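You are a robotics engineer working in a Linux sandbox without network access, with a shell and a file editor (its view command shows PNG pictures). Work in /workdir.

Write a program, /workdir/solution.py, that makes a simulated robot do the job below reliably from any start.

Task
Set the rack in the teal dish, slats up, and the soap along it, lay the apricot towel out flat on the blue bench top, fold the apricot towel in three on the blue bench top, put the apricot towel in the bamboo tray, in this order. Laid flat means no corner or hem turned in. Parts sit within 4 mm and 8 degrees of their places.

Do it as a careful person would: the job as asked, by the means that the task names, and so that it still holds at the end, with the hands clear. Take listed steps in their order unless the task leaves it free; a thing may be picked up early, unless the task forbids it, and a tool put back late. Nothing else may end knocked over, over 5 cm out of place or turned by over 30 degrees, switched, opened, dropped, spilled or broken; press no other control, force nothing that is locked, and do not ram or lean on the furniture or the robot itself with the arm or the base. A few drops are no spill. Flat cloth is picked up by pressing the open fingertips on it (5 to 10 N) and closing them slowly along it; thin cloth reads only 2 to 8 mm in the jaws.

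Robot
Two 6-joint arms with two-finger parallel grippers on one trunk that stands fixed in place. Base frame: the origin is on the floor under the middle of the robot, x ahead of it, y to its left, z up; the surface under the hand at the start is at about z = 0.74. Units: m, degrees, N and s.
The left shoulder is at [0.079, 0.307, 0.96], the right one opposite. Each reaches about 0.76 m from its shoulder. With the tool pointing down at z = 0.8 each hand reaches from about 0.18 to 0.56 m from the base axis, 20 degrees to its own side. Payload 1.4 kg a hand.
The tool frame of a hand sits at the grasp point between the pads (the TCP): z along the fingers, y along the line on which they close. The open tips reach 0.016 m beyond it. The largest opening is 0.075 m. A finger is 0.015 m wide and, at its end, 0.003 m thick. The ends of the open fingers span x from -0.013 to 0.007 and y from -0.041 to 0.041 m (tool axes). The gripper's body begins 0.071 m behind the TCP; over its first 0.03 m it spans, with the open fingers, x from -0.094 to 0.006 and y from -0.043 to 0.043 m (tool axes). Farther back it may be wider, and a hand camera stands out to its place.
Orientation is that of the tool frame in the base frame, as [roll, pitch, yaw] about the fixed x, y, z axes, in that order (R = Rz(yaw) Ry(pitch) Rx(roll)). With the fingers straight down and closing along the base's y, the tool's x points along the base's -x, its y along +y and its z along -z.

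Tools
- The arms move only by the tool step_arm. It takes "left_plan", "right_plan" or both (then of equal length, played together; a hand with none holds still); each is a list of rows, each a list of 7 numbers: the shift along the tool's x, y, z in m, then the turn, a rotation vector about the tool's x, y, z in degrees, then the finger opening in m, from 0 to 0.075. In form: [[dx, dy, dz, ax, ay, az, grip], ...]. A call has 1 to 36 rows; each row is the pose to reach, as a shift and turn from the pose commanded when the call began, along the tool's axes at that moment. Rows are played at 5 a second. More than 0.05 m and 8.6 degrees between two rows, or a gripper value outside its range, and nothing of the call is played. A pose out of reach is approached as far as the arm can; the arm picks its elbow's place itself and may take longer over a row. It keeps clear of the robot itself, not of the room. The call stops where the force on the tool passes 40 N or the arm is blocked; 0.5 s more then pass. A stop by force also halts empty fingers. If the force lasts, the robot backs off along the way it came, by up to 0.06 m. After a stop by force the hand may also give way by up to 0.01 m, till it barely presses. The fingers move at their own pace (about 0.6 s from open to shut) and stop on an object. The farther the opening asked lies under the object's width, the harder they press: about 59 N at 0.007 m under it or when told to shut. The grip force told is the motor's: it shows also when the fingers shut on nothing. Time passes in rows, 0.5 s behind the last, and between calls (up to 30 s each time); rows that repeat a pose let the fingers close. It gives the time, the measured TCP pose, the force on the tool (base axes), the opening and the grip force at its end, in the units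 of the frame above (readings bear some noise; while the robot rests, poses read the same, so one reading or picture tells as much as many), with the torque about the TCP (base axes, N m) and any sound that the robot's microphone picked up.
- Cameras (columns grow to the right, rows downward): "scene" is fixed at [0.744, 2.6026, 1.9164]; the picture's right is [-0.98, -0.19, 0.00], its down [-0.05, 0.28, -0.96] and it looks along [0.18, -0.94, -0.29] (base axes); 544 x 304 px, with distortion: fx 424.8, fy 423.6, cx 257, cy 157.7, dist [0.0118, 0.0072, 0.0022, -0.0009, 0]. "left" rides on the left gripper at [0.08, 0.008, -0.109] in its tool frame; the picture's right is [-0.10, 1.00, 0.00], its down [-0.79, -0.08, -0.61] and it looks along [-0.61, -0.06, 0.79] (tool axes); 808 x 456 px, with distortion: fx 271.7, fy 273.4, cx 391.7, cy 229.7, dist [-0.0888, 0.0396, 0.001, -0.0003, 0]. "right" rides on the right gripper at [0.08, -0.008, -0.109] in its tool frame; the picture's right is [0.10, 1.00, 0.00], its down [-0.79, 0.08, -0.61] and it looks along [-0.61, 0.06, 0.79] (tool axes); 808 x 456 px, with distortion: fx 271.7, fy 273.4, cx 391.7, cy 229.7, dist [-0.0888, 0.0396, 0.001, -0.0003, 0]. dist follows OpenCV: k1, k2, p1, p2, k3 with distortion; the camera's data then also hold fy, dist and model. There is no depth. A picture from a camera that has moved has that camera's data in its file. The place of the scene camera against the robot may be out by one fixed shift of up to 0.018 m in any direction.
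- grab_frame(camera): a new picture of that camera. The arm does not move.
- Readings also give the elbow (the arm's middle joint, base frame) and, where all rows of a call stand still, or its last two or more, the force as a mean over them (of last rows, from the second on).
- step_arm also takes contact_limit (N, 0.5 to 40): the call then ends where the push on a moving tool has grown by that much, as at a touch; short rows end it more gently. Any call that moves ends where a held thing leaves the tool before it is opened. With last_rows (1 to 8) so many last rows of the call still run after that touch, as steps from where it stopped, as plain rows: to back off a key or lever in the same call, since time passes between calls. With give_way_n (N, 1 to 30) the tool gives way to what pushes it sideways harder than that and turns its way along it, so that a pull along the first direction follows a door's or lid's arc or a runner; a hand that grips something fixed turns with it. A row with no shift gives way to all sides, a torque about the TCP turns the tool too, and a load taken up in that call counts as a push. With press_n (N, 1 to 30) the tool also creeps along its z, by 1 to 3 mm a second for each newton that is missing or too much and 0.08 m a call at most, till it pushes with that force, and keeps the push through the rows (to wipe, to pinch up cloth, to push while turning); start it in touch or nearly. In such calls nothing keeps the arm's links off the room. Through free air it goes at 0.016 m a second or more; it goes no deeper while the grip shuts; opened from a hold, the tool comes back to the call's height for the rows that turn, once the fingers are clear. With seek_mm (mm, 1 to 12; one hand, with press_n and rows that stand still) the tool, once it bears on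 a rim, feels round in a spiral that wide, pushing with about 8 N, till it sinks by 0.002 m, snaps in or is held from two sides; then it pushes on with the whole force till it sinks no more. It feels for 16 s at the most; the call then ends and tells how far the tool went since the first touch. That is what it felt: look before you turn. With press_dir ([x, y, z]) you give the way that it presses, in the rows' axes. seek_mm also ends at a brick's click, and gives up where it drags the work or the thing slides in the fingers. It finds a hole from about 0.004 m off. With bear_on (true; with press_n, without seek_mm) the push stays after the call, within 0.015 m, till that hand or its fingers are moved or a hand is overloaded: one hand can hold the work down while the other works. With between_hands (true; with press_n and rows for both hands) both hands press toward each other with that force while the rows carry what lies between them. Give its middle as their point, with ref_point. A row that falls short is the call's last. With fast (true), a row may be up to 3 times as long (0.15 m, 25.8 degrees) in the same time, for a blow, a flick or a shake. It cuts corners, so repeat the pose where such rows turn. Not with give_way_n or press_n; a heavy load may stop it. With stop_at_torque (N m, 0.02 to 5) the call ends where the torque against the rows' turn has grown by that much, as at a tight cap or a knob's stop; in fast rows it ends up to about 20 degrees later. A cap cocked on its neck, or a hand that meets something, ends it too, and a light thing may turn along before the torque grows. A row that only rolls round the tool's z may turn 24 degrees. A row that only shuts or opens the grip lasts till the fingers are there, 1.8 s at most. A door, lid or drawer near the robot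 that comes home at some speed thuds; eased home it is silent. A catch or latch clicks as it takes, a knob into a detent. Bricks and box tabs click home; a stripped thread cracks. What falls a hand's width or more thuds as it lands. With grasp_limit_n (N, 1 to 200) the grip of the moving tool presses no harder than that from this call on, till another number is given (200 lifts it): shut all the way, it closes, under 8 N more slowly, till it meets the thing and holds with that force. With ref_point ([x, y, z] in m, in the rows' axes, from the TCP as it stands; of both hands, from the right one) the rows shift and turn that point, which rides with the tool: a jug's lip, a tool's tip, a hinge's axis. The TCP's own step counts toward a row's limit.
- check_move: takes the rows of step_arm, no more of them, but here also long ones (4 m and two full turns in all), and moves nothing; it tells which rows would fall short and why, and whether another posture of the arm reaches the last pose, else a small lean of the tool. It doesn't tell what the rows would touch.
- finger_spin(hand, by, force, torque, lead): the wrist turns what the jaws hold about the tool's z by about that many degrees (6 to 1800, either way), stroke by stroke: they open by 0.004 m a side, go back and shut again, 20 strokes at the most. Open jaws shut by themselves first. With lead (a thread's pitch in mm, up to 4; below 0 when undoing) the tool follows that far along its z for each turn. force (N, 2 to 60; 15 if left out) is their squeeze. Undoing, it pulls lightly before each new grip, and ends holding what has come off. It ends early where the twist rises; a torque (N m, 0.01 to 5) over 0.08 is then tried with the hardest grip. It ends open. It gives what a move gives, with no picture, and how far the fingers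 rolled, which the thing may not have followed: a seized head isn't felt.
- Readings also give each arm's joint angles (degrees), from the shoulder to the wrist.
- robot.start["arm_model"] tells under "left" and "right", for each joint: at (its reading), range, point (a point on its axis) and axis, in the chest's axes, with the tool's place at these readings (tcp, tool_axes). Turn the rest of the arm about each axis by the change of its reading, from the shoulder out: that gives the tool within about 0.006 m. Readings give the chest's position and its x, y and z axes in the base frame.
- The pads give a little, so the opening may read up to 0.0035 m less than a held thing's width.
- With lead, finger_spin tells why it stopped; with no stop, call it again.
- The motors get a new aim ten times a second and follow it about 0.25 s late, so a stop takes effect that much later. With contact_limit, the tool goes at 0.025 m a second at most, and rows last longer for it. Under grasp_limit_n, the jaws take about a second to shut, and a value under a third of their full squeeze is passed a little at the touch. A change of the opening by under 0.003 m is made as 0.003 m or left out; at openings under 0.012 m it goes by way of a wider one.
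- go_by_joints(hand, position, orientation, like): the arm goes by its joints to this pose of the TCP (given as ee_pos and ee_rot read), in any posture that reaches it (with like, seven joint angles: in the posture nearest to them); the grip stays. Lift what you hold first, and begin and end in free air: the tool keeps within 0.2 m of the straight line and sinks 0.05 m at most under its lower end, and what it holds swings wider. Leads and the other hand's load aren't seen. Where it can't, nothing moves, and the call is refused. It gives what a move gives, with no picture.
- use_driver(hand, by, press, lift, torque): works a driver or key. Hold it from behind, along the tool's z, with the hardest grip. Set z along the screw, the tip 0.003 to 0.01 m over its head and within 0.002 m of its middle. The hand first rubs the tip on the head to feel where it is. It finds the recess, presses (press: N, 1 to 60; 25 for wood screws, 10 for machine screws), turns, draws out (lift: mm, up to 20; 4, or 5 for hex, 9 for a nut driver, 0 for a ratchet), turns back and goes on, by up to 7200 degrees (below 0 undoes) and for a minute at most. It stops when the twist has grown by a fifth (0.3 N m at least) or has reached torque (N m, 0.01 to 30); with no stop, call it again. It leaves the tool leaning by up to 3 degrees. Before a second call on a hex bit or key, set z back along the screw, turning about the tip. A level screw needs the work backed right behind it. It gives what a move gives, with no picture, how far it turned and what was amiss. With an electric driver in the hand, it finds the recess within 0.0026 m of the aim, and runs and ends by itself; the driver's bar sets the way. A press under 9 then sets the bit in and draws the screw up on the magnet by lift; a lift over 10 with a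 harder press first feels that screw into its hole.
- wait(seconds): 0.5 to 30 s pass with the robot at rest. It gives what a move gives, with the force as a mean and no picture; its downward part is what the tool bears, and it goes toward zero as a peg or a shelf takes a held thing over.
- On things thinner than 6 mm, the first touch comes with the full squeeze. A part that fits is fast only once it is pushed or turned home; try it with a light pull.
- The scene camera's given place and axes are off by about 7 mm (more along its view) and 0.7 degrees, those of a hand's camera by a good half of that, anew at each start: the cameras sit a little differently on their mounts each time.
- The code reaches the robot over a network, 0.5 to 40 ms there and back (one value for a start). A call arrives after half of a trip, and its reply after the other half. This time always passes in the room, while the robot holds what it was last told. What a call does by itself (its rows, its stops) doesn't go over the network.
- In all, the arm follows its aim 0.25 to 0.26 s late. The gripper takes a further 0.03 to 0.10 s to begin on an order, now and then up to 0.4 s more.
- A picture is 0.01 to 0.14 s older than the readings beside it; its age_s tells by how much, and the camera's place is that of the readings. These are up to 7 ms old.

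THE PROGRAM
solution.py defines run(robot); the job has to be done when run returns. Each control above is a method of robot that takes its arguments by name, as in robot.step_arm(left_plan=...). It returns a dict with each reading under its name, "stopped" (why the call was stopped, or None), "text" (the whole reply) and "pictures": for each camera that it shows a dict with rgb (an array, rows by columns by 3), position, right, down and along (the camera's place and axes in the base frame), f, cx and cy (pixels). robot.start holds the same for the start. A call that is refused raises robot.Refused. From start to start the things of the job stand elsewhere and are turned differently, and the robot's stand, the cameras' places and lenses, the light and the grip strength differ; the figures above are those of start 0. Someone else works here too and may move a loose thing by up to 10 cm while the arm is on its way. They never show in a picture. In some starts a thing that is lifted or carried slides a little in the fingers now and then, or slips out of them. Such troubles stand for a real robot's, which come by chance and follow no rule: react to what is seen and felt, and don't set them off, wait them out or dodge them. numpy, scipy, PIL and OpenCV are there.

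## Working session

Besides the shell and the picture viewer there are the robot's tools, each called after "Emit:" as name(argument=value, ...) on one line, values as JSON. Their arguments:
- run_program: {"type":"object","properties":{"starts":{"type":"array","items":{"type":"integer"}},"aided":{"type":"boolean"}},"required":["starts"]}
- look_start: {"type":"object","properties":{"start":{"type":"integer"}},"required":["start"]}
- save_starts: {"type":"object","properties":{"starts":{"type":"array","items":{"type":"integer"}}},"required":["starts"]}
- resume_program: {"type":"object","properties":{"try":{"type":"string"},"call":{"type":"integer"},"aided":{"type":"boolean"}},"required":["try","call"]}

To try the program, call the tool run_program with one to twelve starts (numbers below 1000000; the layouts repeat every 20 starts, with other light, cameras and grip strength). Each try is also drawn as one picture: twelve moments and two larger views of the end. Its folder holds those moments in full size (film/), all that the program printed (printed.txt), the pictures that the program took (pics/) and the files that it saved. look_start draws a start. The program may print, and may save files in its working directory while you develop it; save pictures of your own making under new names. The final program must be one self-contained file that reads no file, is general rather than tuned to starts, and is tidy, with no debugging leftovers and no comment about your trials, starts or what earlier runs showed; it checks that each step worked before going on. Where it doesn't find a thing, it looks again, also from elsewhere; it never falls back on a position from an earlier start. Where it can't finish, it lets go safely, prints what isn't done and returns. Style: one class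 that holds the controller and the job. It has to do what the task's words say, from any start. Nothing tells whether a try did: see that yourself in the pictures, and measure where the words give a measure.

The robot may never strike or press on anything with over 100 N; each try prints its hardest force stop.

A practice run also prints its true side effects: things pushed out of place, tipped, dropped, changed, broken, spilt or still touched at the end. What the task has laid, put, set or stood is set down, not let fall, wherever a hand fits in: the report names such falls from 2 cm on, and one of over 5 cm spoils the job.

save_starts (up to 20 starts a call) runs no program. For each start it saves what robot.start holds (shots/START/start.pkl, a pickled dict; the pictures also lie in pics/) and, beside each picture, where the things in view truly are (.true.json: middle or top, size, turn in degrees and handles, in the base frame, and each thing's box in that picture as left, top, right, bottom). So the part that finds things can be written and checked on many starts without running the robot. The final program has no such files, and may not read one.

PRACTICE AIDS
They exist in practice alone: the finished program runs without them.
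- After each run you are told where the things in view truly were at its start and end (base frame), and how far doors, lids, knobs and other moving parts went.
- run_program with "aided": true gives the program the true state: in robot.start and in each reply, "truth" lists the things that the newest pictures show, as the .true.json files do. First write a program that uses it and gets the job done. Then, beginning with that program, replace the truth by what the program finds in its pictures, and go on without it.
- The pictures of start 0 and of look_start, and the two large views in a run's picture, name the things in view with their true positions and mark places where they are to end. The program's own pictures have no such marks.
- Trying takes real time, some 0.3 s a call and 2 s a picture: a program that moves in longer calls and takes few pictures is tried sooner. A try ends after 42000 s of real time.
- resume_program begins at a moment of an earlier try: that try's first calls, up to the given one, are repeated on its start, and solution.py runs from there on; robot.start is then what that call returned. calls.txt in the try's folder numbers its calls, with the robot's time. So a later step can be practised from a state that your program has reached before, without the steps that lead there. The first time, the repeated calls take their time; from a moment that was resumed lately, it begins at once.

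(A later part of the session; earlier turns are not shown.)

```bash
cd /workdir/dev; cat part4_cloth.py part5_clothsight.py
```

```text
    # ------------------------------------------------------------------ handling cloth

    def obstacle_height(self, point, margin):
        """Height of what stands on the bench within a margin of a point; of the basket and the tray, their rims."""
        gaps = {name: self.distance(name, point) for name in STANDING}
        return max(STANDING[name] * (gap < margin and (name == "dish" or gap > -margin - 0.005)) for name, gap in gaps.items())

    def can_be(self, hand, place, axes):
        """Whether the arm reaches a TCP pose with its camera clear of the bench and what stands on it."""
        camera = place + axes @ CAMERA_BODY
        return self.slack(hand, place, axes) > 3 and camera[2] - TOP - self.obstacle_height(camera, 0.035) > 0.033

    def pinch_pose(self, hand, tip, along=None):
        """The easiest TCP pose with both fingertips level at a point, closing along a heading if it can."""
        radial, best = heading(tip - SHOULDER[hand]), (np.inf, None)
        for swing in sorted(np.arange(-90, 91, 7.5), key=abs):
            cost = 0.2 * abs(swing) + (0.0 if along is None else abs(wrap(radial + swing + 90 - along, 180)))
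            for tilt in np.arange(0, min(43, best[0] - cost), 3):
                axes = facing(radial + swing, tilt)
                place = tip - axes @ TIP
                if all(self.slack(hand, place + [0, 0, up], axes) > 3 for up in (0.0, 0.04)):
                    if self.can_be(hand, place, axes):
                        best = cost + tilt, (place, axes)
                    break
        return best[1]

    def air_pose(self, hand, tip, least=0.0, roll=0.0, lean=0.0):
        """TCP pose with the fingertips at a point, tilted outward by least or by as much as the reach needs."""
        best, tilt = None, least
        while tilt < 104:
            axes = rot(2, heading(tip - SHOULDER[hand])) @ rot(1, -tilt) @ rot(0, lean) @ rot(2, roll) @ DOWN
            room = self.slack(hand, tip - axes @ TIP, axes, joints=5)
            if best is None or room > best[0]:
                best = room, tip - axes @ TIP, axes
            if room > 10:
                break
            tilt += np.clip((10 - room) / 4, 0.4, 6.0)
        return best[1:]

    @staticmethod
    def attitude(hand, place, axes):
        """The tilt, roll and lean of a TCP pose, as air_pose takes them."""
        local = rot(2, -heading(place + axes @ TIP - SHOULDER[hand])) @ axes @ DOWN
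        pitch, lean, roll = Rotation.from_matrix(local).as_euler("YXZ", degrees=True)
        return np.array([-pitch, roll, lean])

    def sweep(self, paths, attitudes, speed=0.15):
        """Lead one or both hands' fingertips along equally many points each, starting and ending gently."""
        lines = {hand: np.array([self.tip(hand), *path]) for hand, path in paths.items()}
        legs = np.max([np.linalg.norm(np.diff(line, axis=0), axis=1) for line in lines.values()], 0)
        marks = np.r_[0, np.cumsum(legs + 1e-6)]
        changes = {hand: (self.attitude(hand, *self.pose(hand)), np.array(attitudes[hand], float)) for hand in paths}
        count = int(max(marks[-1] / speed * 5, *(np.abs(b - a).max() / 7 for a, b in changes.values()))) + 5
        pace = np.minimum(1.0, np.minimum(np.arange(count) + 0.5, np.arange(count)[::-1] + 0.5) / 5)
        along = np.cumsum(pace) / pace.sum() * marks[-1]
        rows = {}
        for hand, line in lines.items():
            tips = np.stack([np.interp(along, marks, line[:, k]) for k in range(3)], 1)
            start, end = changes[hand]
            rows[hand] = [(*self.air_pose(hand, tip, *(start + (end - start) * part)), self.grip[hand])
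                          for tip, part in zip(tips, np.minimum(1.0, along / min(marks[-1], 0.4)))]
        return self.play_rows(rows, yielding=all(self.hold.values()))

    def press(self, hand, openings, force, give):
        """Press the fingertips down while they go through these openings; give: how far a leaning hand slides for it."""
        axes = self.pose(hand)[1]
        back = axes.T @ (axes[:, 2] * [-give, -give, 0.0])
        plan = [[float(v) for v in (*(back * (i + 1) / len(openings)), 0, 0, 0, opening)] for i, opening in enumerate(openings)]
        if self.step(**{hand + "_plan": plan}, press_n=force, press_dir=[float(v) for v in -axes[2]], grasp_limit_n=200):
            self.set_grip([hand], openings[-1])
        self.grip[hand], self.lead[hand] = float(openings[-1]), np.zeros(6)

    def pinch(self, hand, place, axes, opening=0.05, force=7, pile=0.006):
        """Pinch up cloth that lies up to pile high under a TCP pose, from just above; tells whether it is in the jaws."""
        self.move(hand, place + [0, 0, pile + 0.004], axes, opening, pace=0.015)
        for attempt in range(3):
            before = self.tip(hand)[2]
            self.press(hand, [opening] * 8, force, 0.0 if attempt else 0.01)
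            if self.tip(hand)[2] < max(TOP + min(pile, 0.016) + 0.004, before - 0.003 if attempt else 0.0):
                break
        if self.tip(hand)[2] > TOP + pile + 0.006:
            return False
        self.press(hand, [*np.arange(opening - 0.006, 0.0115, -0.006), 0.0], force, 0.02)
        self.move(hand, self.pose(hand)[0] + [0, 0, 0.035], pace=0.015)
        return self.has_cloth(hand)

    def has_cloth(self, hand):
        return 0.0012 < self.width(hand) < 0.026 and self.grip[hand] == 0.0

    def let_go(self, hands, opening=OPEN):
        """Open hands and draw them up and back out of the cloth; sideways too, where it hung over a hand."""
        self.set_grip(hands, opening, 3)
        paths, attitudes = {}, {}
        for hand in hands:
            place, axes = self.pose(hand)
            aside = np.zeros(3) if self.hold[hand] in ("flat", None) else axes[:, 0] * [0, 0.06, 0]
            clear = self.tip(hand) + aside - 0.025 * axes[:, 2] + [0, 0, 0.025]
            paths[hand], attitudes[hand] = [clear, clear + [-0.03, 0.015 * SIDE[hand], 0.05]], self.attitude(hand, place, axes)
            self.hold[hand] = None
        self.sweep(paths, attitudes, 0.13)

    def take_from_basket(self):
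        """Pinch the towel up out of its basket, off its middle so that one corner will hang lowest."""
        hand = "right"
        if "basket" not in self.found:
            self.find("basket", hand)
        self.park([OTHER[hand]])
        for attempt in range(8):
            place, axes = self.thing("basket")
            ways = sorted((axes @ [i, j, 0] for i in (-1, 1) for j in (-1, 1)),
                          key=lambda way: way[0] - 2 * way[1])
            way = ways[attempt // 2]
            pose = self.pinch_pose(hand, place + 0.035 * way, heading(way) + 90)
            if pose is None:
                continue
            self.rise([hand], 0.1)
            self.follow({hand: [(pose[0] + [0, 0, up], pose[1], 0.052) for up in (0.11, 0.07)]}, hold=1)
            self.look(hand)
            if np.linalg.norm(self.thing("basket")[0] - place) > 0.012:
                continue
            if self.pinch(hand, *pose, 0.052, pile=0.024):
                self.hold[hand] = "anywhere"
                self.on_bench.discard("basket")
                self.sweep({hand: [at(self.tip(hand), 0.08), at(place, 0.2), at(place, 0.47), at(HANG[hand], HANG_HEIGHT)]},
                           {hand: (0, SIDEWAYS[hand], 0)}, 0.16)
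                return
            self.set_grip([hand], OPEN)

    def lowest_end(self, view, hung, near):
        """How the lowest end of a towel that hangs from a point shows, taken to lie as far off as the point near.

        Gives the ray to its tip, and the width and middle of its lowest few centimetres.
        """
        mask = cv2.morphologyEx(view.mask["towel"].astype(np.uint8), cv2.MORPH_OPEN, np.ones((2, 2), np.uint8))
        contours = [c[:, 0] for c in cv2.findContours(mask, cv2.RETR_EXTERNAL, cv2.CHAIN_APPROX_NONE)[0]
                    if cv2.contourArea(c) > 150]
        if not contours:
            return None
        ways = (self.rays(view, np.vstack(contours)) * view.scale + view.shift) @ view.axes.T
        ahead = unit((near - view.place) * [1, 1, 0])
        points = view.place + ways * ((near - view.place) @ ahead / np.maximum(ways @ ahead, 1e-3))[:, None]
        points = points[(np.linalg.norm((points - hung)[:, :2], axis=1) < 0.16) & (np.abs(hung[2] - points[:, 2] - 0.36) < 0.2)]
        if len(points) < 30:
            return None
        tip = points[points[:, 2] < points[:, 2].min() + 0.002].mean(0)
        sideways = np.cross([0, 0, 1], ahead)
        across = (points - tip)[points[:, 2] < tip[2] + 0.04] @ sideways
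        across = across[np.abs(across) < 0.07]
        return SimpleNamespace(ray=(view.place, tip), width=np.ptp(across), yaw=heading(tip - view.place),
                               aside=sideways * np.clip((across.min() + across.max()) / 2, -0.02, 0.02))

    @staticmethod
    def crossing(rays):
        """The point nearest to some rays, each through two points, and how far it is from each."""
        across = [np.eye(3) - np.outer(unit(b - a), unit(b - a)) for a, b in rays]
        point = np.linalg.solve(sum(across), sum(m @ a for m, (a, _) in zip(across, rays)))
        return point, np.array([np.linalg.norm(m @ (point - a)) for m, (a, _) in zip(across, rays)])

    def sight_corner(self, hand):
        """Look at the hanging towel's lowest corner from all sides that the hand reaches: (corner, sightings)."""
        holder = OTHER[hand]
        hung = self.tip(holder)
        radial, corner, sights = heading(hung - SHOULDER[hand]), at(hung, 0.17), []
        self.rise([hand], 0.15)
        for swing in (35, 13, -10, -32, -55):
            yaw = radial + swing * SIDE[hand]
            back, tilt = (0.14, 62) if sights else (0.17, 52)
            middle = at((corner + hung) / 2, np.clip(corner[2] - TOP, 0.09, 0.3) + 0.06)
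            if self.move(hand, middle - back * rot(2, yaw)[:, 0], facing(yaw, tilt), OPEN, hold=1):
                break
            sight = self.lowest_end(self.look(hand), hung, corner)
            while not sights and self.has_cloth(holder):
                drop = min(0.1 if sight is None else sight.ray[1][2] - TOP - 0.18, hung[2] - TOP - 0.42)
                if drop < 0.07:
                    break
                self.sweep({holder: [hung - [0, 0, drop]]}, {holder: self.attitude(holder, *self.pose(holder))}, 0.1)
                hung = self.tip(holder)
                sight = self.lowest_end(self.look(hand), hung, corner)
            if not self.has_cloth(holder):
                return None, []
            if sight:
                sights.append(sight)
                corner = self.crossing([s.ray for s in sights[-3:]])[0] if len(sights) > 1 else sight.ray[1]
                if np.linalg.norm((corner - hung)[:2]) > 0.15:
                    corner = sight.ray[1]
        if len(sights) < 3:
            return None, []
        while True:
            corner, misses = self.crossing([s.ray for s in sights])
            if misses.max() < 0.01 or len(sights) == 3:
                return corner, sorted(sights, key=lambda sight: sight.width)
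            del sights[misses.argmax()]

    def take_lowest(self, hand):
        """Take the lowest corner of the towel that hangs from the other hand, as nearly edge on as can be."""
        corner, sights = self.sight_corner(hand)
        for attempt, sight in enumerate(sights[:3]):
            yaw, hung = sight.yaw, self.tip(OTHER[hand])
            ahead = rot(2, yaw)[:, 0]
            axes = next((a for a in (facing(yaw, tilt) for tilt in (85, 78, 72, 66, 58))
                         if all(self.can_be(hand, corner + [0, 0, 0.015] - back * ahead, a) for back in (0.0, 0.045, 0.09))), None)
            if axes is None or corner[2] < TOP + 0.075:
                continue
            now = self.pose(hand)[0]
            ring = [corner + [0, 0, 0.06] - 0.14 * rot(2, a)[:, 0] for a in np.linspace(heading(corner - now), yaw, 4)[1:]]
            self.follow({hand: [(p, facing(heading(corner - p), 66), OPEN) for p in ring]
                        + [(corner + [0, 0, 0.015] - 0.09 * ahead, axes, OPEN)]}, hold=2)
            fresh = self.lowest_end(self.look(hand), hung, corner)
            if fresh is None or np.linalg.norm(fresh.ray[1] - corner) > 0.08 or fresh.ray[1][2] < TOP + 0.07:
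                continue
            goal = fresh.ray[1] + fresh.aside + [0, 0, 0.015] + 0.004 * ahead
            self.note("fresh", fresh.ray[1], round(yaw), round(fresh.width, 3))
            self.follow({hand: [(goal - 0.06 * ahead, axes, None), (goal, axes, None)]}, pace=0.02, hold=1)
            self.set_grip([hand], 0.0, 4, grasp_limit_n=200)
            if self.has_cloth(hand) and self.width(hand) < (0.008 if attempt else 0.0055):
                self.hold[hand] = "hanging"
                return True
            self.set_grip([hand], OPEN, 2)
            self.move(hand, goal - 0.1 * ahead, axes, pace=0.025)
        return False

    # ------------------------------------------------------------------ seeing the towel on the bench

    def views_of(self, points, back=0.08, height=0.17, tilt=32.0, sideways=False):
        """For each hand a picture of the bench around a point, from behind it or from the hand's side."""
        self.rise(list(points), min(height, 0.1))
        ways = {}
        for hand, point in points.items():
            out = (point - SHOULDER[hand]) * [1, 1, 0]
            tip = at(SHOULDER[hand] + unit(out) * min(np.linalg.norm(out) - back, 0.755), height)
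            ways[hand] = [(*self.air_pose(hand, tip, tilt, SIDEWAYS[hand] * sideways), OPEN)]
        self.follow(ways, hold=1)
        return [self.look(hand) for hand in points]

    def chart(self, views, height=0.003):
        """The bench from above in cells of CELL: where cloth and bare bench show, and the cloth's outlines, largest first."""
        origin = self.thing("bench")[0][:2] - np.array(SIZE["bench"][:2]) / 2
        shape = (np.array(SIZE["bench"][:2]) / CELL).astype(int)
        points = np.c_[origin + np.indices(shape).reshape(2, -1).T * CELL, np.full(shape.prod(), TOP + height)]
        plain = (np.min([self.distance(name, points) for name in STANDING], 0) > 0.015).reshape(shape)
        beside_basket = (self.distance("basket", points) < 0.02).reshape(shape)
        votes, pale_votes = np.zeros((2, *shape))
        orange, whitish = np.zeros((2, *shape), bool)
        for view in views:
            pixels = self.project(view, points).reshape(*shape, 2)
            r, g, b = np.moveaxis(self.sample(view.relative, pixels), 2, 0)
            inside = ((pixels > 2) & (pixels < np.array(view.dark.shape[::-1]) - 3)).all(2)
            towel, bright = (inside & (self.sample(view.mask[name].astype(np.float32), pixels) > 0.5)
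                             for name in ("towel", "wood or towel"))
            warm = inside & plain & (r > 1.62 * b) & (r > 1.08 * g) & (g > 1.15 * b) & (r > 0.8)
            bare = inside & (r < 1.62 * b) & (b > 0.3) & (b > 0.8 * g) & ~towel
            pale = inside & (r > 1.2 * b) & (g > 1.04 * b) & (b > 0.5)
            weight = np.linalg.norm(points - view.place, axis=1).reshape(shape) ** -3
            votes += ((towel | warm) * 1.0 - bare) * weight
            pale_votes += ((towel | warm | pale) * 1.0 - (bare & ~pale)) * weight
            orange |= towel | (bright & plain)
            whitish |= inside & (r > 1.12 * b) & (b > 0.6)
        cloth = cv2.morphologyEx((votes > 0).astype(np.uint8), cv2.MORPH_OPEN, np.ones((2, 2), np.uint8))
        between = cv2.morphologyEx(cloth, cv2.MORPH_CLOSE, cv2.getStructuringElement(cv2.MORPH_ELLIPSE, (21, 21))) > 0
        stripe = (whitish & between) | ((pale_votes > 0) & plain & (cv2.dilate(cloth, np.ones((9, 9), np.uint8)) > 0))
        count, labels = cv2.connectedComponents(cloth | stripe)
        share = np.bincount(labels[orange], minlength=count) / np.bincount(labels.ravel())
        cloth = ((share > 0.15)[labels] & (labels > 0)).astype(np.uint8)
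        contours = sorted(cv2.findContours(cloth, cv2.RETR_EXTERNAL, cv2.CHAIN_APPROX_NONE)[0], key=cv2.contourArea, reverse=True)
        return SimpleNamespace(origin=origin, cloth=cloth, bare=((votes < 0) | beside_basket) & (cloth == 0),
                               outlines=[origin + c[:, 0, ::-1] * CELL for c in contours if cv2.contourArea(c) * CELL ** 2 > 0.0012])

    @staticmethod
    def cells(chart, layer, points):
        """A layer of a chart at points; False off the chart."""
        index = np.round((np.atleast_2d(points)[:, :2] - chart.origin) / CELL).astype(int)
        inside = ((index >= 0) & (index < layer.shape)).all(1)
        return inside & (layer[tuple(np.where(inside, index.T, 0))] > 0)

    def fit_corner(self, chart, point, inward):
        """The square wedge near a point and a heading that best fits the cloth: (misfit, apex, heading)."""
        leg = np.array([[a, b] for a in np.arange(0.008, 0.042, 0.003) for b in (0.002, 0.005, -0.002, -0.005)])
        marks = np.vstack([leg, leg[:, ::-1]])
        shifts = (np.indices((11, 11)).reshape(2, -1).T - 5) * CELL
        fits = []
        for way in inward + np.arange(-20, 21, 4):
            points = point + shifts[:, None] + marks @ rot(2, way - 45)[:2, :2].T
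            misfit = (self.cells(chart, chart.cloth, points.reshape(-1, 2)).reshape(len(shifts), -1) != (marks.min(1) > 0)).mean(1)
            fits += [(misfit.min(), point + shifts[misfit == misfit.min()].mean(0), way)]
        return min(fits, key=lambda fit: fit[0])

    def corners_in(self, chart, bare=0.75):
        """Square corners of the cloth with that share of bare bench round them: (place, heading into the cloth, shorter leg)."""
        found, steps = [], np.arange(0.0, 0.1, 0.005)[:, None]
        for outline in chart.outlines:
            ring = np.vstack([outline, outline[:1]])
            marks = np.r_[0, np.cumsum(np.linalg.norm(np.diff(ring, axis=0), axis=1))]
            line = np.stack([np.interp(np.arange(0, marks[-1], CELL), marks, ring[:, k]) for k in range(2)], 1)
            ahead, behind = np.roll(line, -15, 0) - line, np.roll(line, 15, 0) - line
            sharp = (ahead * behind).sum(1) / (np.linalg.norm(ahead, axis=1) * np.linalg.norm(behind, axis=1) + 1e-9)
            for i in np.flatnonzero((sharp > -0.55) & (sharp >= np.max([np.roll(sharp, k) for k in range(-10, 11)], 0))):
                misfit, apex, inward = self.fit_corner(chart, line[i], heading(unit(ahead[i]) + unit(behind[i])))
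                u, v = rot(2, inward - 45)[:2, :2].T
                sides = [[apex + steps * a + aside * b for aside in (0.007, -0.009)] for a, b in ((u, v), (v, u))]
                clear = min(self.cells(chart, chart.bare, outside[:8]).mean() for _, outside in sides)
                legs = [np.argmin(np.r_[(self.cells(chart, chart.cloth, inside) & ~self.cells(chart, chart.cloth, outside))[3:], False]) + 3
                        for inside, outside in sides]
                if misfit < 0.13 and clear > bare:
                    found.append((at(apex, 0.0), wrap(inward), min(legs) * 0.005))
        return found

    def edge_near(self, chart, point, outward):
        """Where the cloth ends against the bare bench, on the line through a point; None if that doesn't show."""
        steps, ends = np.arange(-0.06, 0.06, CELL), []
        for aside in np.arange(-0.04, 0.041, 0.005):
            line = point + aside * np.cross([0, 0, 1], outward) + steps[:, None] * outward
            cloth = np.flatnonzero(self.cells(chart, chart.cloth, line))
            if len(cloth) > 3 and self.cells(chart, chart.bare, line)[cloth[-1]:cloth[-1] + 5].any():
                ends.append(steps[cloth[-1]] + CELL / 2)
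        return point + np.median(ends) * outward if len(ends) > 3 else None

    @staticmethod
    def measure(chart):
        """The largest piece of cloth in a chart: its span from left to right and its depth, and how true its corners are."""
        if not chart.outlines:
            return None
        outline = chart.outlines[0].astype(np.float32)
        ahead, across, _ = rot(2, wrap(cv2.minAreaRect(outline)[2], 90)).T
        local = outline @ np.array([ahead, across])[:, :2].T
        corners = {(i, j): at(outline[(local @ [i, j]).argmax()], 0.0) for i in (-1, 1) for j in (-1, 1)}
        low, high = np.percentile(local, [8, 92], axis=0)
        return SimpleNamespace(chart=chart, ahead=ahead, across=across, corners=corners, area=cv2.contourArea(outline),
                               middle=at(np.array([ahead, across]).T @ (low + high) / 2, 0.0),
                               depth=high[0] - low[0], span=high[1] - low[1], extent=np.ptp(local, axis=0),
                               diagonal=min(np.linalg.norm(corners[1, j] - corners[-1, -j]) for j in (-1, 1)))

    def inspect(self, middle, depth, height=0.003):
        """Measure the towel round a point with both hands' cameras: from behind, and from its sides.

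        A far corner that is curled under stands up, and from behind it looks as if it lay flat.
        """
        views = self.views_of({hand: middle + [-0.07, 0.16 * SIDE[hand], 0.0] for hand in HANDS}, 0.14, 0.3, 22)
        self.note("inspect0", self.measure(self.chart(views, height)))
        views += self.views_of({hand: middle + [0.3 * depth, 0.2 * SIDE[hand], 0.0] for hand in HANDS}, 0.0, 0.22, 30, True)
        towel = self.measure(self.chart(views, height))
        self.note("inspect", towel)
        return towel
```

```bash
cd /workdir/dev; cat part6_spread.py
```

```text
    # ------------------------------------------------------------------ laying the towel out

    def free_spot(self, size, yaw, wish):
        """The middle of a rectangle on the bench, as little beyond and beside a wished place as the things around allow."""
        grid = np.array([[x, y, 0.0] for x in np.linspace(-0.5, 0.5, 10) for y in np.linspace(-0.5, 0.5, 16)]) * [*size, 0]
        shifts = np.array([[x, y, 0.0] for x in np.arange(0.0, 0.2, 0.005) for y in np.arange(-0.16, 0.165, 0.01)])
        points = at(wish, 0.0) + shifts[:, None] + grid @ rot(2, yaw).T
        lack = sum(np.maximum(0.0, margin - self.distance(name, points).min(1))
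                   for name, margin in (("dish", 0.027), ("basket", 0.018), ("tray", 0.018)))
        return at(wish, 0.0) + shifts[(12 * lack + shifts[:, 0] + 0.5 * np.abs(shifts[:, 1])).argmin()]

    def site(self):
        """The middle of the towel's near edge when it lies flat, with the end away from the dish in reach of both hands."""
        x, y, _ = self.thing("dish")[0]
        aside = (0.06 + 0.5 * max(0.0, x - 0.37)) * (1 if y > -0.07 else -1)
        return self.free_spot(TOWEL[::-1], 0.0, (0.44 + TOWEL[1] / 2, aside)) - [TOWEL[1] / 2, 0, 0]

    @staticmethod
    def farthest(site, half, reach):
        """How far beyond the site both hands get, that far to its sides, with a reach from their shoulders."""
        return SHOULDER["left"][0] + np.sqrt(reach ** 2 - (SHOULDER["left"][1] - half + abs(site[1])) ** 2) - site[0]

    def turn_line(self, ends, attitudes):
        """Lead both hands to new points, turning the towel between them as a line that grows no longer than at its ends."""
        (a0, b0), (a1, b1) = [self.tip(hand) for hand in HANDS], [ends[hand] for hand in HANDS]
        d0, d1 = a0 - b0, a1 - b1
        paths = {hand: [] for hand in HANDS}
        for t in np.arange(1, 9) / 8:
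            angle = np.arctan2(d0[2], d0[1]) * (1 - t) + np.arctan2(d1[2], d1[1]) * t
            length = np.hypot(*d0[1:]) * (1 - t) + np.hypot(*d1[1:]) * t
            span = np.array([d0[0] * (1 - t) + d1[0] * t, length * np.cos(angle), length * np.sin(angle)]) * (1 - 0.2 * t * (1 - t))
            for hand in HANDS:
                paths[hand].append((a0 + b0) / 2 * (1 - t) + (a1 + b1) / 2 * t + SIDE[hand] * span / 2)
        return self.sweep(paths, attitudes)

    def apart(self):
        return np.linalg.norm(self.tip("left") - self.tip("right"))

    def lead_edge(self, middles, attitudes, speed, half, skew=0.0):
        """Lead the middle of the level edge between the hands along points; tells whether both hold on."""
        if self.both_hold():
            self.sweep({hand: [middle + half * SIDE[hand] * rot(2, skew)[:, 1] for middle in middles] for hand in HANDS}, attitudes, speed)
        return self.both_hold()

    def hand_over(self, hand):
        """With both hands on the hanging towel, bring them level and let go with the other one."""
        site, half = self.site(), 0.45 * self.apart()
        self.turn_line({h: at(site + [0.1, half * SIDE[h], 0], 0.3) for h in HANDS}, {h: (40, SIDEWAYS[h], 0) for h in HANDS})
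        if self.has_cloth(hand):
            self.let_go([OTHER[hand]])

    def make_room(self, hand):
        """Take a free hand out of the middle of the bench."""
        if self.tip(hand)[1] * SIDE[hand] < 0.17:
            self.rise([hand], 0.13)
            self.move(hand, *self.air_pose(hand, at((0.42, 0.24 * SIDE[hand]), 0.22), 40), OPEN)

    def hang(self, hand, lean=0.0):
        """Let the towel hang from a hand alone, clear of the bench; tells whether it does."""
        tip, top = self.tip(hand), at(HANG[hand], HANG_HEIGHT - 0.0005 * abs(lean))
        ahead, height = max(self.site()[0] + 0.08, top[0]), tip[2] - TOP
        path = [top]
        if height < 0.4:
            self.make_room(OTHER[hand])
            path = [at(tip, max(0.1, height)), at((ahead, 0.7 * tip[1]), max(0.33, height)), at((ahead, 0.3 * tip[1]), 0.55), top]
        if lean or np.linalg.norm(tip - top) > 0.04:
            self.sweep({hand: path}, {hand: (60, SIDEWAYS[hand], lean)}, 0.16)
        return self.has_cloth(hand) and np.linalg.norm(self.tip(hand) - top) < 0.05

    def set_down(self, hand):
        """Lay what a hand has of the towel loosely on the bench, and let go."""
        self.make_room(OTHER[hand])
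        site = self.site() + [0.0, 0.05 * SIDE[hand], 0.0]
        height = max(0.1, self.tip(hand)[2] - TOP)
        steps = ((0.08, height), (0.08, min(height, 0.3)), (0.14, 0.06))
        self.sweep({hand: [at(self.tip(hand), height), *(at(site + [ahead, 0, 0], up) for ahead, up in steps)]}, {hand: (0, 0, 0)})
        self.let_go([hand])

    def lay_flap(self):
        """With the towel held by two opposite corners, lay it down so that its free corners trail toward the robot."""
        site, half = self.site(), min(self.apart(), 0.48) / 2
        far = min(0.22, self.farthest(site, half, 0.72))
        attitudes = {hand: (55, SIDEWAYS[hand], 0) for hand in HANDS}
        self.turn_line({hand: at(site + [0, half * SIDE[hand], 0], 0.33) for hand in HANDS}, attitudes)
        self.note("spread")
        return self.lead_edge([at(site + [ahead, 0, 0], up) for ahead, up in ((0.005, 0.245), (0.055, 0.18), (far, 0.065))], attitudes, 0.12, half)

    def corner_pose(self, hand, corner, hem=None, deeper=0.0):
        """The TCP pose for pinching a corner that lies on the bench: across its diagonal, or across the hem with that heading."""
        place, inward, _ = corner
        if hem is None:
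            return self.pinch_pose(hand, place + (0.034 + deeper) * rot(2, inward)[:, 0], inward + 90 + 12 * SIDE[hand])
        sense = np.sign(wrap(hem - inward, 180))
        tip = place + (0.017 + deeper) * rot(2, inward - 45 * sense)[:, 0] + 0.02 * rot(2, inward + 45 * sense)[:, 0]
        return self.pinch_pose(hand, tip, inward - 22 * sense)

    def hover(self, hand, place, axes):
        """Go over a TCP pose at the bench, with the fingers out of the camera's way, and look: the chart."""
        above = place + [0, 0, 0.055] - 0.025 * unit(axes[:, 0] * [-1, -1, 0])
        self.rise([hand], 0.08)
        self.follow({hand: [(above + [0, 0, 0.04], axes, OPEN), (above, axes, OPEN)]}, hold=1)
        return self.chart([self.look(hand)])

    def corners_near(self, hand, point):
        """The corners that lie flat around a point and point toward the robot."""
        corners = self.corners_in(self.chart(self.views_of({hand: point})))
        self.note("corners", corners)
        return [corner for corner in corners if abs(corner[1]) < 100]

    def take_corner(self, hand, corners, near, within, hem=None):
        """Pinch up the plainest of the corners that lie within some distance of a point; tells whether the hand has it."""
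        corners = [c for c in corners if np.linalg.norm(c[0] - near) < within and self.corner_pose(hand, c, hem)]
        corner = min(corners, key=lambda c: np.linalg.norm(c[0] - near) - 2 * c[2], default=None)
        for attempt in range(4 if corner else 0):
            again = [c for c in self.corners_in(self.hover(hand, *self.corner_pose(hand, corner, hem)), 0.3)
                     if np.linalg.norm(c[0] - corner[0]) < 0.03 and self.corner_pose(hand, c, hem)]
            self.note("again", again)
            if again:
                corner = again[0]
            elif attempt or hem is None:
                return False
            pose = self.corner_pose(hand, corner, hem, 0.0035 * attempt)
            if pose and self.pinch(hand, *pose, 0.05 if hem is None else 0.046) and self.width(hand) < 0.007:
                self.hold[hand], self.clamp[hand] = "flat", rot(2, -corner[1]) @ pose[1]
                return True
            self.let_go([hand])
        return False

    def take_near_corner(self, hand, towel):
        """Pinch up the towel's near corner on a hand's side, if it lies flat."""
        near = towel.corners[-1, SIDE[hand]]
        return self.take_corner(hand, self.corners_near(hand, near), near, 0.07, heading(towel.across) if self.HEM else None)

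    def draw_nearer(self, hand, point):
        """Rake cloth that lies too far out for a pinch toward the robot, with shut fingertips."""
        back = unit((SHOULDER[hand] - point) * [1, 1, 0])
        self.rise([hand], 0.12)
        self.follow({hand: [(*self.air_pose(hand, at(point, height), 0, SIDEWAYS[hand]), 0.0) for height in (0.12, 0.04)]})
        axes = self.pose(hand)[1]
        rows = [[float(v) for v in (*(axes.T @ back * length), 0, 0, 0, 0)] for length in np.r_[[0.0] * 12, np.arange(1, 9) * 0.011]]
        self.step(**{hand + "_plan": rows}, press_n=5, press_dir=[float(v) for v in -axes[2]])
        self.move(hand, self.pose(hand)[0] + [0, 0, 0.1], opening=OPEN)

    def take_anywhere(self, towel):
        """Pinch the towel up wherever a hand gets at it."""
        depth = cv2.distanceTransform(towel.chart.cloth, cv2.DIST_L2, 3) * CELL
        cells = np.argwhere(depth[::5, ::5] > min(0.022, 0.7 * depth.max())) * 5
        points = np.c_[towel.chart.origin + cells * CELL, np.full(len(cells), TOP)]
        outline = towel.chart.outlines[0].astype(np.float32)
        points = [p for p in points if cv2.pointPolygonTest(outline, (p[0], p[1]), False) > 0 and self.distance("dish", p) > 0.045
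                  and min(abs(self.distance(name, p)) for name in ("tray", "basket")) > 0.035]
        options = sorted(((np.linalg.norm((p - SHOULDER[hand])[:2]), hand, p) for p in points for hand in HANDS), key=lambda o: o[0])
        if not options:
            raise RuntimeError("the towel lies where no hand gets at it")
        poses = [(hand, self.pinch_pose(hand, point)) for _, hand, point in options[:72:6]]
        poses = [(hand, pose) for hand, pose in poses if pose]
        if not poses:
            self.draw_nearer(*options[0][1:])
        for hand, pose in poses[::3]:
            self.make_room(OTHER[hand])
            self.hover(hand, pose[0] + [0, 0, 0.03], pose[1])
            if self.pinch(hand, *pose, 0.055, pile=0.035):
                self.hold[hand] = "anywhere"
                return
            self.let_go([hand])

    def take_hold(self, towel):
        """Pinch up both near corners of a towel that lies nearly flat, else one corner, else any part of it."""
        if towel.area > 0.8 * TOWEL[0] * TOWEL[1] and abs(towel.span - TOWEL[0]) < 0.04:
            for hand in HANDS:
                self.take_near_corner(hand, towel)
        corners = [c for c in self.corners_in(towel.chart) if abs(c[1]) < 100]
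        for corner in sorted(corners, key=lambda c: c[0][0] - 3 * c[2])[:2]:
            hand = "left" if corner[0][1] > 0 else "right"
            if not any(self.hold.values()):
                self.make_room(OTHER[hand])
                self.take_corner(hand, [corner], corner[0], 0.01)
        if not any(self.hold.values()):
            self.take_anywhere(towel)

    def edge_attitude(self, hand, tip, skew=0.0):
        """How a hand at a point is turned so as not to twist its corner, while the edge between the hands is that far askew."""
        if self.hold[hand] == "hanging":
            return 50, SIDEWAYS[hand], 0
        axes = rot(2, skew - 45 * SIDE[hand]) @ self.clamp[hand]
        tilt, roll, lean = self.attitude(hand, tip - axes @ TIP, axes)
        return max(tilt, 0.0), np.clip(roll, -86, 86), 0.6 * lean

    def lay_down(self):
        """Let the towel hang by both corners of a long edge, lay it down and let go.

        By corners that were pinched up flat, it is drawn toward the robot and comes to lie flat;
        its free edge grazes the bench first, so that it trails and doesn't curl under.
        Else it is drawn away, so that its free corners lie flat within reach.
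        """
        site, half = self.site(), TOWEL[0] / 2 - 0.03
        ends = {hand: at(site + [0.13, half * SIDE[hand], 0], 0.34) for hand in HANDS}
        attitudes = {hand: self.edge_attitude(hand, ends[hand]) for hand in HANDS}
        self.turn_line(ends, attitudes)
        self.note("curtain")
        if "hanging" in self.hold.values():
            steps = (0.0, 0.31), (0.0, 0.27), (0.03, 0.21), (0.12, 0.11), (min(0.23, self.farthest(site, half, 0.71)), 0.055)
        else:
            far = min(0.37, self.farthest(site, half, 0.77))
            steps = (far, 0.28), (far, 0.25), (0.65 * far, 0.18), (0.085, 0.06), (0.05, 0.035), (0.025, 0.028), (0.025, 0.012)
        middles = [at(site + [ahead, 0, 0], up) for ahead, up in steps]
        if self.lead_edge(middles[:1], attitudes, 0.13, half) and self.lead_edge(middles[1:], attitudes, 0.11, half):
            self.note("laid")
            self.let_go(HANDS, 0.05)

    def both_hold(self):
        return all(self.has_cloth(hand) for hand in HANDS)

    def find_second_corner(self, holder, misses):
        """One step from a hold with one hand toward both corners of a long edge; tells whether it got on."""
        taker = OTHER[holder]
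        if not (self.hang(holder, (0, 30, -30)[misses % 3] * SIDE[holder]) and self.take_lowest(taker)):
            return False
        self.note("taken", round(self.apart(), 3))
        if self.hold[holder] == "anywhere" or self.apart() < 0.37:
            self.hand_over(taker)
            return True
        if not self.lay_flap():
            return False
        self.let_go([taker])
        self.note("flap")
        site = self.site()
        places = {hand: site + [0.02, 0.13 * SIDE[hand], 0] for hand in HANDS}
        corners = self.corners_near(taker, places[taker])
        if not self.take_corner(taker, corners, places[taker], 0.1):
            if misses or self.hold[holder] == "hanging":
                self.let_go([holder])
            return False
        if self.hold[holder] == "hanging" and not any(np.linalg.norm(c[0] - places[holder]) < 0.1 for c in corners):
            # The other flap is rolled up; it unrolls when the towel hangs from the new corner alone.
            self.let_go([holder])
            return True
        # The other flap may lie over the edge between the hands: it falls off when that edge is steep.
        low = at((site[0] + 0.1, self.tip(taker)[1]), 0.07)
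        ends = {taker: low, holder: low + [0.02, 0.14 * SIDE[holder], 0.35]}
        self.turn_line(ends, {hand: self.edge_attitude(hand, ends[hand]) for hand in HANDS})
        self.note("steep")
        return True

    def find_towel(self):
        """Measure the towel where it is laid out; look over the whole bench if it isn't there."""
        towel = self.inspect(self.site() + [TOWEL[1] / 2, 0, 0], TOWEL[1])
        if towel is None or towel.area < 0.012:
            towel = self.measure(self.chart(list(self.lookouts("right"))))
        if towel is None:
            raise RuntimeError("the towel is not to be seen")
        return towel

    def lies_flat(self, towel):
        """Whether the whole towel shows, with no corner or hem turned in, on the bare bench top."""
        clear = all(self.distance(name, np.array(list(towel.corners.values()))).min() > -0.003 for name in STANDING)
        return (clear and towel.area > 0.94 * TOWEL[0] * TOWEL[1] and towel.diagonal > np.hypot(*TOWEL) - 0.028
                and towel.span > TOWEL[0] - 0.022 and towel.depth > TOWEL[1] - 0.005)

    def spread_out(self):
        """Lay the towel out flat anew, from wherever it is; gives its measures."""
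        misses = 0
        for attempt in range(24):
            for hand in HANDS:
                if self.hold[hand] and not self.has_cloth(hand):
                    self.let_go([hand])
            holders = [hand for hand in HANDS if self.hold[hand]]
            self.note("round", self.hold)
            if len(holders) == 2:
                self.lay_down()
            elif holders and misses < 4:
                misses = 0 if self.find_second_corner(holders[0], misses) else misses + 1
            elif holders:
                self.set_down(holders[0])
            elif "basket" in self.on_bench:
                self.take_from_basket()
                self.on_bench.discard("basket")
            else:
                towel = self.find_towel()
                if attempt and self.lies_flat(towel):
                    return towel
                self.take_hold(towel)
                misses = 0
        raise RuntimeError("the towel would not lie flat")
```

```bash
cd /workdir/dev; cat part7_fold.py part8_job.py part9_tail.py; cat harness.py g_common.py /tmp/full.py
```

```text
    # ------------------------------------------------------------------ folding

    def end_corners(self, towel, hand, pull=0.0):
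        """The near and the far corner of the flat towel's end on a hand's side, once the near one is pulled toward the robot."""
        swing = rot(2, SIDE[hand] * np.degrees(pull / 0.38))
        near, far = (towel.corners[i, SIDE[hand]] for i in (-1, 1))
        return [(near - pull * towel.ahead + swing @ (place - near), heading(swing @ (-i * towel.ahead - SIDE[hand] * towel.across)), 0.1)
                for place, i in ((near, -1), (far, 1))]

    def pull_for(self, towel, hand):
        """How far an end has to be pulled by the other hand till the hand on its side reaches its far corner; None if it can't."""
        hem = heading(towel.ahead)
        for pull in np.arange(0.0, 0.115, 0.01):
            near, far = self.end_corners(towel, hand, pull)
            if not self.corner_pose(OTHER[hand], near, hem):
                return None
            if self.corner_pose(hand, far, hem):
                return pull
        return None

    def pull_corner(self, hand, point):
        """Draw a held corner to a point, as low as can be with the wrist out of the other arm's way."""
        poses = ((at(point, height), facing(yaw * SIDE[hand], tilt))
                 for height in (0.02, 0.035, 0.05, 0.065, 0.08) for tilt in (48, 42) for yaw in (-40, -30, -50, -70))
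        tip, axes = next((pose for pose in poses if self.can_be(hand, pose[0] - pose[1] @ TIP, pose[1])), (point, self.pose(hand)[1]))
        self.rise([hand], tip[2] - TOP)
        self.move(hand, tip - axes @ TIP, axes, pace=0.012, hold=1)

    def take_end(self, towel):
        """Pinch up both corners of one end of the flat towel; gives the hand that has the far one, or None."""
        pulls = {hand: self.pull_for(towel, hand) for hand in HANDS}
        hand = min((hand for hand in HANDS if pulls[hand] is not None), key=pulls.get, default=None)
        self.note("pulls", pulls)
        if hand is None:
            return None
        puller, hem = OTHER[hand], heading(towel.ahead)
        near, far = self.end_corners(towel, hand)
        self.move(hand, *self.air_pose(hand, at(far[0] - 0.08 * towel.ahead + 0.14 * SIDE[hand] * towel.across, 0.16), 30), OPEN)
        if not self.take_corner(puller, [near], near[0], 0.01, hem):
            return None
        start = self.tip(puller)
        for pull in max(0.0, pulls[hand] - 0.02) + np.arange(0.0, 0.05, 0.015):
            self.pull_corner(puller, start - pull * towel.ahead)
            far = self.end_corners(towel, hand, pull + 0.015)[1]
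            seen = [c for c in self.corners_in(self.chart([self.look(hand)]), 0.5) if np.linalg.norm(c[0] - far[0]) < 0.06]
            self.note("corners", seen)
            far = seen[0] if seen else far
            if self.corner_pose(hand, (far[0] + 0.004 * towel.ahead, *far[1:]), hem):
                break
        if self.has_cloth(puller) and self.take_corner(hand, [far], far[0], 0.01, hem):
            return hand
        self.let_go([puller])
        return None

    def fold(self, towel):
        """Lift the flat towel by one end and lower it to and fro, so that it lies in three layers; gives its measures, or None."""
        hand = self.take_end(towel)
        if hand is None:
            return None
        side, half = SIDE[hand], min(self.apart() / 2, TOWEL[1] / 2 - 0.02)
        start, skew = (self.tip("left") + self.tip("right")) / 2, -15.0 * side
        stack = self.free_spot((TOWEL[0] / 3 + 0.02, TOWEL[1] + 0.02), skew, (0.56, -0.02 * side))
        ahead = rot(2, skew)[:, 0]
        peeled = at(start + [0.02, -0.1 * side, 0.0], 0.28)
        self.note("end", round(half, 3), stack)
        legs = (([at(start, 0.07), at(start + [0.015, -0.025 * side, 0.0], 0.11)], -84 * side, 0.11),
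                ([peeled], -65 * side, 0.13),
                ([at((peeled + stack) / 2, 0.43)], -45 * side, 0.13),
                ([at(stack + 0.02 * ahead, 0.48)], skew, 0.11),
                ([at(stack + 0.07 * ahead, 0.455)], skew, 0.08),
                ([at(stack + 0.07 * ahead, 0.435), at(stack - 0.073 * ahead, 0.305)], skew, 0.09),
                ([at(stack + 0.067 * ahead, 0.16)], skew, 0.09),
                ([at(stack - 0.05 * ahead, 0.045), at(stack - 0.062 * ahead, 0.028)], skew, 0.09))
        for middles, askew, speed in legs:
            attitudes = {h: self.edge_attitude(h, middles[-1] + half * SIDE[h] * rot(2, askew)[:, 1], askew) for h in HANDS}
            if abs(askew) > 60:
                attitudes[OTHER[hand]] = 50, 10 * side, 0  # keeps the wrist that reaches across from the other arm
            if not self.lead_edge(middles, attitudes, speed, half, askew):
                return None
            self.note("stroke")
        self.let_go(HANDS, 0.035)
        self.note("stroke")
        towel = self.inspect(stack, TOWEL[0] / 3, 0.012)
        return towel if self.is_folded(towel) else None

    @staticmethod
    def is_folded(towel):
        """Whether the towel's outline is a neat rectangle of its width by a third of its length."""
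        if towel is None:
            return False
        short, long = sorted((towel.span, towel.depth))
        return abs(short - TOWEL[0] / 3) < 0.04 and abs(long - TOWEL[1]) < 0.035 and towel.area > 0.85 * short * long

    # ------------------------------------------------------------------ into the tray

    def carry_stack(self, points, yaw, speed=0.1):
        """Lead the left hand with the folded towel along points; tells whether it holds on."""
        roll = np.clip(yaw - heading(points[-1] - SHOULDER["left"]), -104, 104)
        self.sweep({"left": points}, {"left": (0, roll, 0)}, speed)
        return self.has_cloth("left")

    def take_stack(self, towel, inset):
        """Pinch the folded towel that far from its left end and lift it there; gives the hand's yaw if all layers came along."""
        hand, end = "left", towel.middle + towel.across * towel.span / 2
        pose = self.pinch_pose(hand, end - inset * towel.across, heading(towel.across))
        self.make_room(OTHER[hand])
        end = pose and self.edge_near(self.hover(hand, pose[0] + [0, 0, 0.02], pose[1]), end, towel.across)
        pose = None if end is None else self.pinch_pose(hand, end - inset * towel.across, heading(towel.across))
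        if pose and self.pinch(hand, *pose, 0.06, 9, pile=0.03) and self.width(hand) > 0.006:
            start, yaw = self.tip(hand), wrap(heading(pose[1][:, 1]) - 90)
            self.carry_stack([at(start, 0.05), at(start - 0.08 * towel.across, 0.135)], yaw)
            chart = self.chart([self.look(hand)])
            spots = [end - i * towel.across + j * towel.ahead for i in (0.025, 0.035, 0.045) for j in np.arange(0.0, 0.06, 0.01)]
            self.note("stack", inset, self.width(hand), self.cells(chart, chart.cloth, spots).mean().round(2))
            if self.cells(chart, chart.cloth, spots).mean() < 0.4 and self.has_cloth(hand):
                return yaw
            self.carry_stack([at(start, 0.04), at(start, 0.02)], yaw)
        self.note("thin", inset, self.width(hand))
        self.let_go([hand], 0.04)
        return None

    def put_in_tray(self, towel):
        """Carry the folded towel by one end and lay it in the tray; tells whether it lies there."""
        hand = "left"
        self.views_of({hand: self.thing("tray")[0]}, 0.17, 0.22, 5)
        for inset in (0.032, 0.042, 0.036, 0.05):
            yaw = self.take_stack(towel, inset)
            if yaw is not None:
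                break
            towel = self.inspect(towel.middle, TOWEL[0] / 3, 0.012)
            if not self.is_folded(towel):
                return False
        else:
            return False
        place, axes = self.thing("tray")
        axes = rot(2, wrap(heading(axes[:, 0]), 180))
        turned = yaw + heading(axes[:, 0]) + 90 - heading(towel.ahead)
        steps = (0.085, 0.285), (0.085, 0.225), (0.045, 0.18), (-0.045, 0.125), (-0.115, 0.07), (-0.145, 0.04), (-0.145, 0.022)
        lower = [at(place + axes @ [ahead + inset, 0.005, 0.0], up) for ahead, up in steps]
        held = (self.carry_stack([at(self.tip(hand) - 0.02 * towel.across, 0.285)], yaw)
                and self.carry_stack(lower[:1], turned) and self.carry_stack(lower[1:], turned, 0.08))
        self.note("down")
        self.let_go([hand], 0.04)
        return held and self.in_tray()

    def in_tray(self):
        """Whether the towel lies folded inside the tray."""
        place = self.thing("tray")[0]
        views = [view for back, aside in ((0.2, -0.04), (0.19, 0.05), (0.06, 0.0))
                 for view in self.views_of({"left": place + [0, aside, 0]}, back, 0.23, 0)]
        towel = self.measure(self.chart(views, 0.018))
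        self.note("inspect", towel)
        return self.is_folded(towel) and all(self.distance("tray", c) < 0.008 for c in towel.corners.values())

    # ------------------------------------------------------------------ the job

    def towel_job(self):
        """Lay the towel out, fold it and put it in the tray; from the start again if it comes apart."""
        if "tray" not in self.found:
            self.find("tray", "left")
        for _ in range(6):
            self.steps_done = 2
            towel = self.spread_out()
            self.steps_done = 3
            self.check_parts()
            towel = self.fold(towel)
            if towel:
                self.steps_done = 4
                if self.put_in_tray(towel):
                    self.steps_done = 5
                    return
        raise RuntimeError("the towel kept coming apart")

    def let_go_safely(self):
        """Set down whatever the hands hold."""
        if all(self.hold.values()):
            self.hand_over("left")
        for hand in HANDS:
            if self.hold[hand]:
                self.set_down(hand)
            elif self.grip[hand] == 0.0:
                self.lower_part(hand)
                self.set_grip([hand], OPEN, 3)

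    def run(self):
        try:
            self.survey()
            for name in ("rack", "soap"):
                self.seat(name, self.thing(name) if name in self.found else None)
                self.steps_done += 1
            self.towel_job()
            self.check_parts()
        except (RuntimeError, self.robot.Refused) as trouble:
            print(f"Stopped: {trouble}. Not done: {', '.join(STEPS[self.steps_done:] or STEPS[1:2])}.")
            self.let_go_safely()
        self.park(HANDS)


def run(robot):
    BenchJob(robot).run()


# ======================= development harness (not part of the final program) =======================
import re, os, sys, pickle, time, traceback
sys.path.insert(0, '/workdir/dev')
import overlay
np.set_printoptions(precision=3, suppress=True, linewidth=200)
START = int(os.getcwd().split('start')[-1]) if 'start' in os.getcwd() else 0
LOG = open('log.txt', 'w', buffering=1)
def log(*a): print(*a, file=LOG)
class Spy:
    def __init__(s, robot, n=0):
        s.r = robot; s.start = robot.start; s.Refused = robot.Refused; s.n = n; s.job = None; s.truth = {}; s.t0 = time.time(); s.time = 0
        for t in robot.start.get('truth', []): s.truth[t['name']] = t
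    def __getattr__(s, name):
        f = getattr(s.r, name)
        def g(**k):
            s.save(); r = f(**k); s.n += 1; s.time = r.get('time_s', s.time)
            for t in r.get('truth', []): s.truth[t['name']] = t
            who = '<'.join(fr.name for fr in traceback.extract_stack()[-2:-7:-1] if fr.name not in ('step', 'follow', 'look', 'run', 'main', '<module>'))
            if name == 'step_arm':
                hs = [h for h in HANDS if h + '_plan' in k]; s.job.reading.update(r)
                log(s.n, '%.1f' % s.time, who, len(k[hs[0] + '_plan']), *[f"{h[0].upper()}{(s.job.tip(h) - [0, 0, TOP]).round(3)} w{r[h + '_gripper_width']:.4f} F{r[h + '_wrist_force']}" for h in hs], (r['stopped'] or '')[:90], *[x[:200] for x in r['text'].splitlines() if re.search('short|reach|clear of|itself', x)][:1])
            return r
        return g
    def save(s):
        d = {k: v for k, v in s.job.__dict__.items() if k != 'robot'}
        d['reading'] = {k: v for k, v in d['reading'].items() if k not in ('pictures', 'text')}
        os.makedirs('st', exist_ok=True); pickle.dump(d, open(f'st/{s.n}.pkl', 'wb'))
class Dev(BenchJob):
    def look(s, hand):
        before = {k: pickle.loads(pickle.dumps(v)) for k, v in s.__dict__.items() if k not in ('robot', 'reading')}
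        before['reading'] = {k: v for k, v in s.reading.items() if k not in ('pictures', 'text')}
        v = super().look(hand); n = s.robot.n
        pickle.dump(dict(pic=v.picture, cam=hand, job=before, truth=dict(s.robot.truth)), open(f'p{n:03d}_{hand}.pkl', 'wb'))
        t = s.towel_truth()
        log(n, 'look', hand, sorted(v.seen - {'bench'}))
        return v
    def report(s, tag, name, pose):
        d = s.thing('dish'); e = pose[0] + pose[1][:, 2] * SIZE[name][2] / 2 - d[0] - [0, 0, .008]
        log('   ', tag, name, 'est', (e * 1e3).round(1), round(wrap(heading(pose[1][:, 0]) - heading(d[1][:, 0]), 180), 1), round(np.degrees(np.arccos(min(1, pose[1][2, 2])))), 'true', s.true_off(name, 'dish'))
    def held_pose(s, v, name, held):
        h = super().held_pose(v, name, held); s.report('held' if h is not held else 'NOT SEEN held', name, (v.tool[0] + v.tool[1] @ h[0], v.tool[1] @ h[1])); return h
    def part_seen(s, v, name):
        p = super().part_seen(v, name)
        if p is not None and np.linalg.norm(p[0] - s.thing('dish')[0]) < .05: s.report('seen', name, p)
        return p
    def shift(s):
        return np.r_[s.thing('dish')[0][:2] - s.robot.truth['teal soap dish']['centre'][:2], 0]
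    def corners(s): return np.array(s.towel_truth()['own_corners']) + s.shift()
    def say(s, tag):
        t = s.towel_truth(); log('  ##', tag, t['own_corners'], t['lies_open'], t['top_z'])
    def note(s, tag, *x):
        K = s.corners() - [0, 0, TOP]; t = s.towel_truth()
        def nm(p): d = np.linalg.norm(K + [0, 0, TOP] - p, axis=1); return 'ABCD'[d.argmin()] + '%d' % (d.min() * 1e3)
        if tag in ('corners', 'again'): log('  ##', tag, [(c[0][:2].round(3).tolist(), round(c[1]), round(float(c[2]), 3), nm(c[0])) for c in x[0]])
        elif tag[:7] == 'inspect':
            w = x[0]; d = lambda a, b: int(np.linalg.norm(K[a] - K[b]) * 1e3)
            log('  ##', tag, s.robot.n, w and 'mid %s yaw %d span %.3f depth %.3f ext %s area %.4f diag %.3f flat %s' % (w.middle[:2].round(3), heading(w.ahead), w.span, w.depth, w.extent.round(3), w.area, w.diagonal, s.lies_flat(w)),
                'TRUE', t['lies_open'], 'top', int((t['top_z'] - TOP) * 1e3), 'diag', d(0, 2), d(1, 3), (K * 1e3).round().astype(int).tolist(), {k: v for k, v in t.items() if k not in ('name', 'centre', 'corners', 'own_corners', 'top_z', 'lies_open', 'box')} or '')
        elif tag == 'fresh': log('  ##', tag, (x[0] - [0, 0, TOP]).round(3), nm(x[0]), *x[1:])
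        else: log('  ##', tag, s.robot.n, *x, *[h[0].upper() + nm(s.tip(h)) for h in HANDS if s.has_cloth(h)], (K * 1e3).round().astype(int).tolist(), *(['box', ((np.array(t['corners']) + s.shift())[:, :2] * 1e3).round().astype(int).tolist(), 'top', int((t['top_z'] - TOP) * 1e3)] if tag in ('stroke', 'down') else []), t['lies_open'])
        if tag == 'round' and s.robot.time > s.LIMIT: raise RuntimeError('time')
        for h in s.SNAP.get(tag, ()):
            pic = s.robot.grab_frame(camera=h)['pictures'][h]; pickle.dump(dict(pic=pic), open(f'p{s.robot.n:03d}_{tag.replace(" ", "")}.pkl', 'wb'))
    LIMIT, SNAP = 1e9, {}
    def towel_truth(s): return s.robot.truth.get('apricot towel')
    def true_off(s, a, b):
        T = s.robot.truth; N = dict(dish='teal soap dish', rack='slatted soap rack', soap='lavender guest soap')
        if N[a] not in T or N[b] not in T: return None
        A, B = T[N[a]], T[N[b]]
        return '%s %d %d' % (((np.array(A['centre']) - B['centre']) * 1e3).round().astype(int), wrap(A['yaw'] - B['yaw'], 180), A['tilt'])
def begin(robot, resume=None):
    """resume=(try, call): take the job's state from that try"""
    spy = Spy(robot, resume[1] if resume else 0)
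    if resume:
        J = Dev.__new__(Dev); J.__dict__.update(pickle.load(open(f'/workdir/runs/{resume[0]}/st/{resume[1]}.pkl', 'rb'))); J.robot = spy
    else:
        J = Dev(spy)
    spy.job = J
    return J
def done(J):
    J.robot.save(); t=J.towel_truth(); print(J.robot.n,'w',J.width('left'),J.width('right'),'sim',J.robot.time,'real', round(time.time() - J.robot.t0))
def grab(J,h,pt,along=None,op=0.05,force=7,pile=.008):
    o=J.pinch_pose(h,at(pt,0),along); log('  pinch pose',h,pt,along,o and (round(heading(o[1][:,1])-90),round(np.degrees(np.arccos(-o[1][2,2])))))
    if o is None: raise RuntimeError('no pinch pose')
    p,R=o
    J.rise([h],0.09); J.follow({h:[(p+[0,0,.09],R,op),(p+[0,0,.05],R,op)]},hold=1); J.look(h)
    ok=J.pinch(h,p,R,op,force,pile); J.look(h); J.say('pinched %s %.4f'%(ok,J.width(h))); return ok
def prep(J):
    J.survey(); J.park(['left'])
    if 'basket' not in J.found: J.find('basket','right')
    if 'tray' not in J.found: J.find('tray','left')
def near(J,h):
    K=J.corners(); d=np.linalg.norm(K-J.tip(h),axis=1); return 'ABCD'[d.argmin()]+' %.3f'%d.min()
def run(robot):
    J = begin(robot); J.LIMIT=540; J.HEM=START%20 in (0,4,8,11,15,1)
    for name in ('fold','put_in_tray','check_parts','seat'):
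        def wrap_(f,name):
            def g(*a):
                r=f(*a); log('  ##',name.upper(),J.robot.n,round(J.robot.time),bool(r),J.true_off('rack','dish'),'|',J.true_off('soap','dish')); return r
            return g
        setattr(Dev,name,wrap_(getattr(Dev,name),name))
    try: J.run()
    except Exception: print(traceback.format_exc()[-600:])
    print('steps',J.steps_done); done(J)
```

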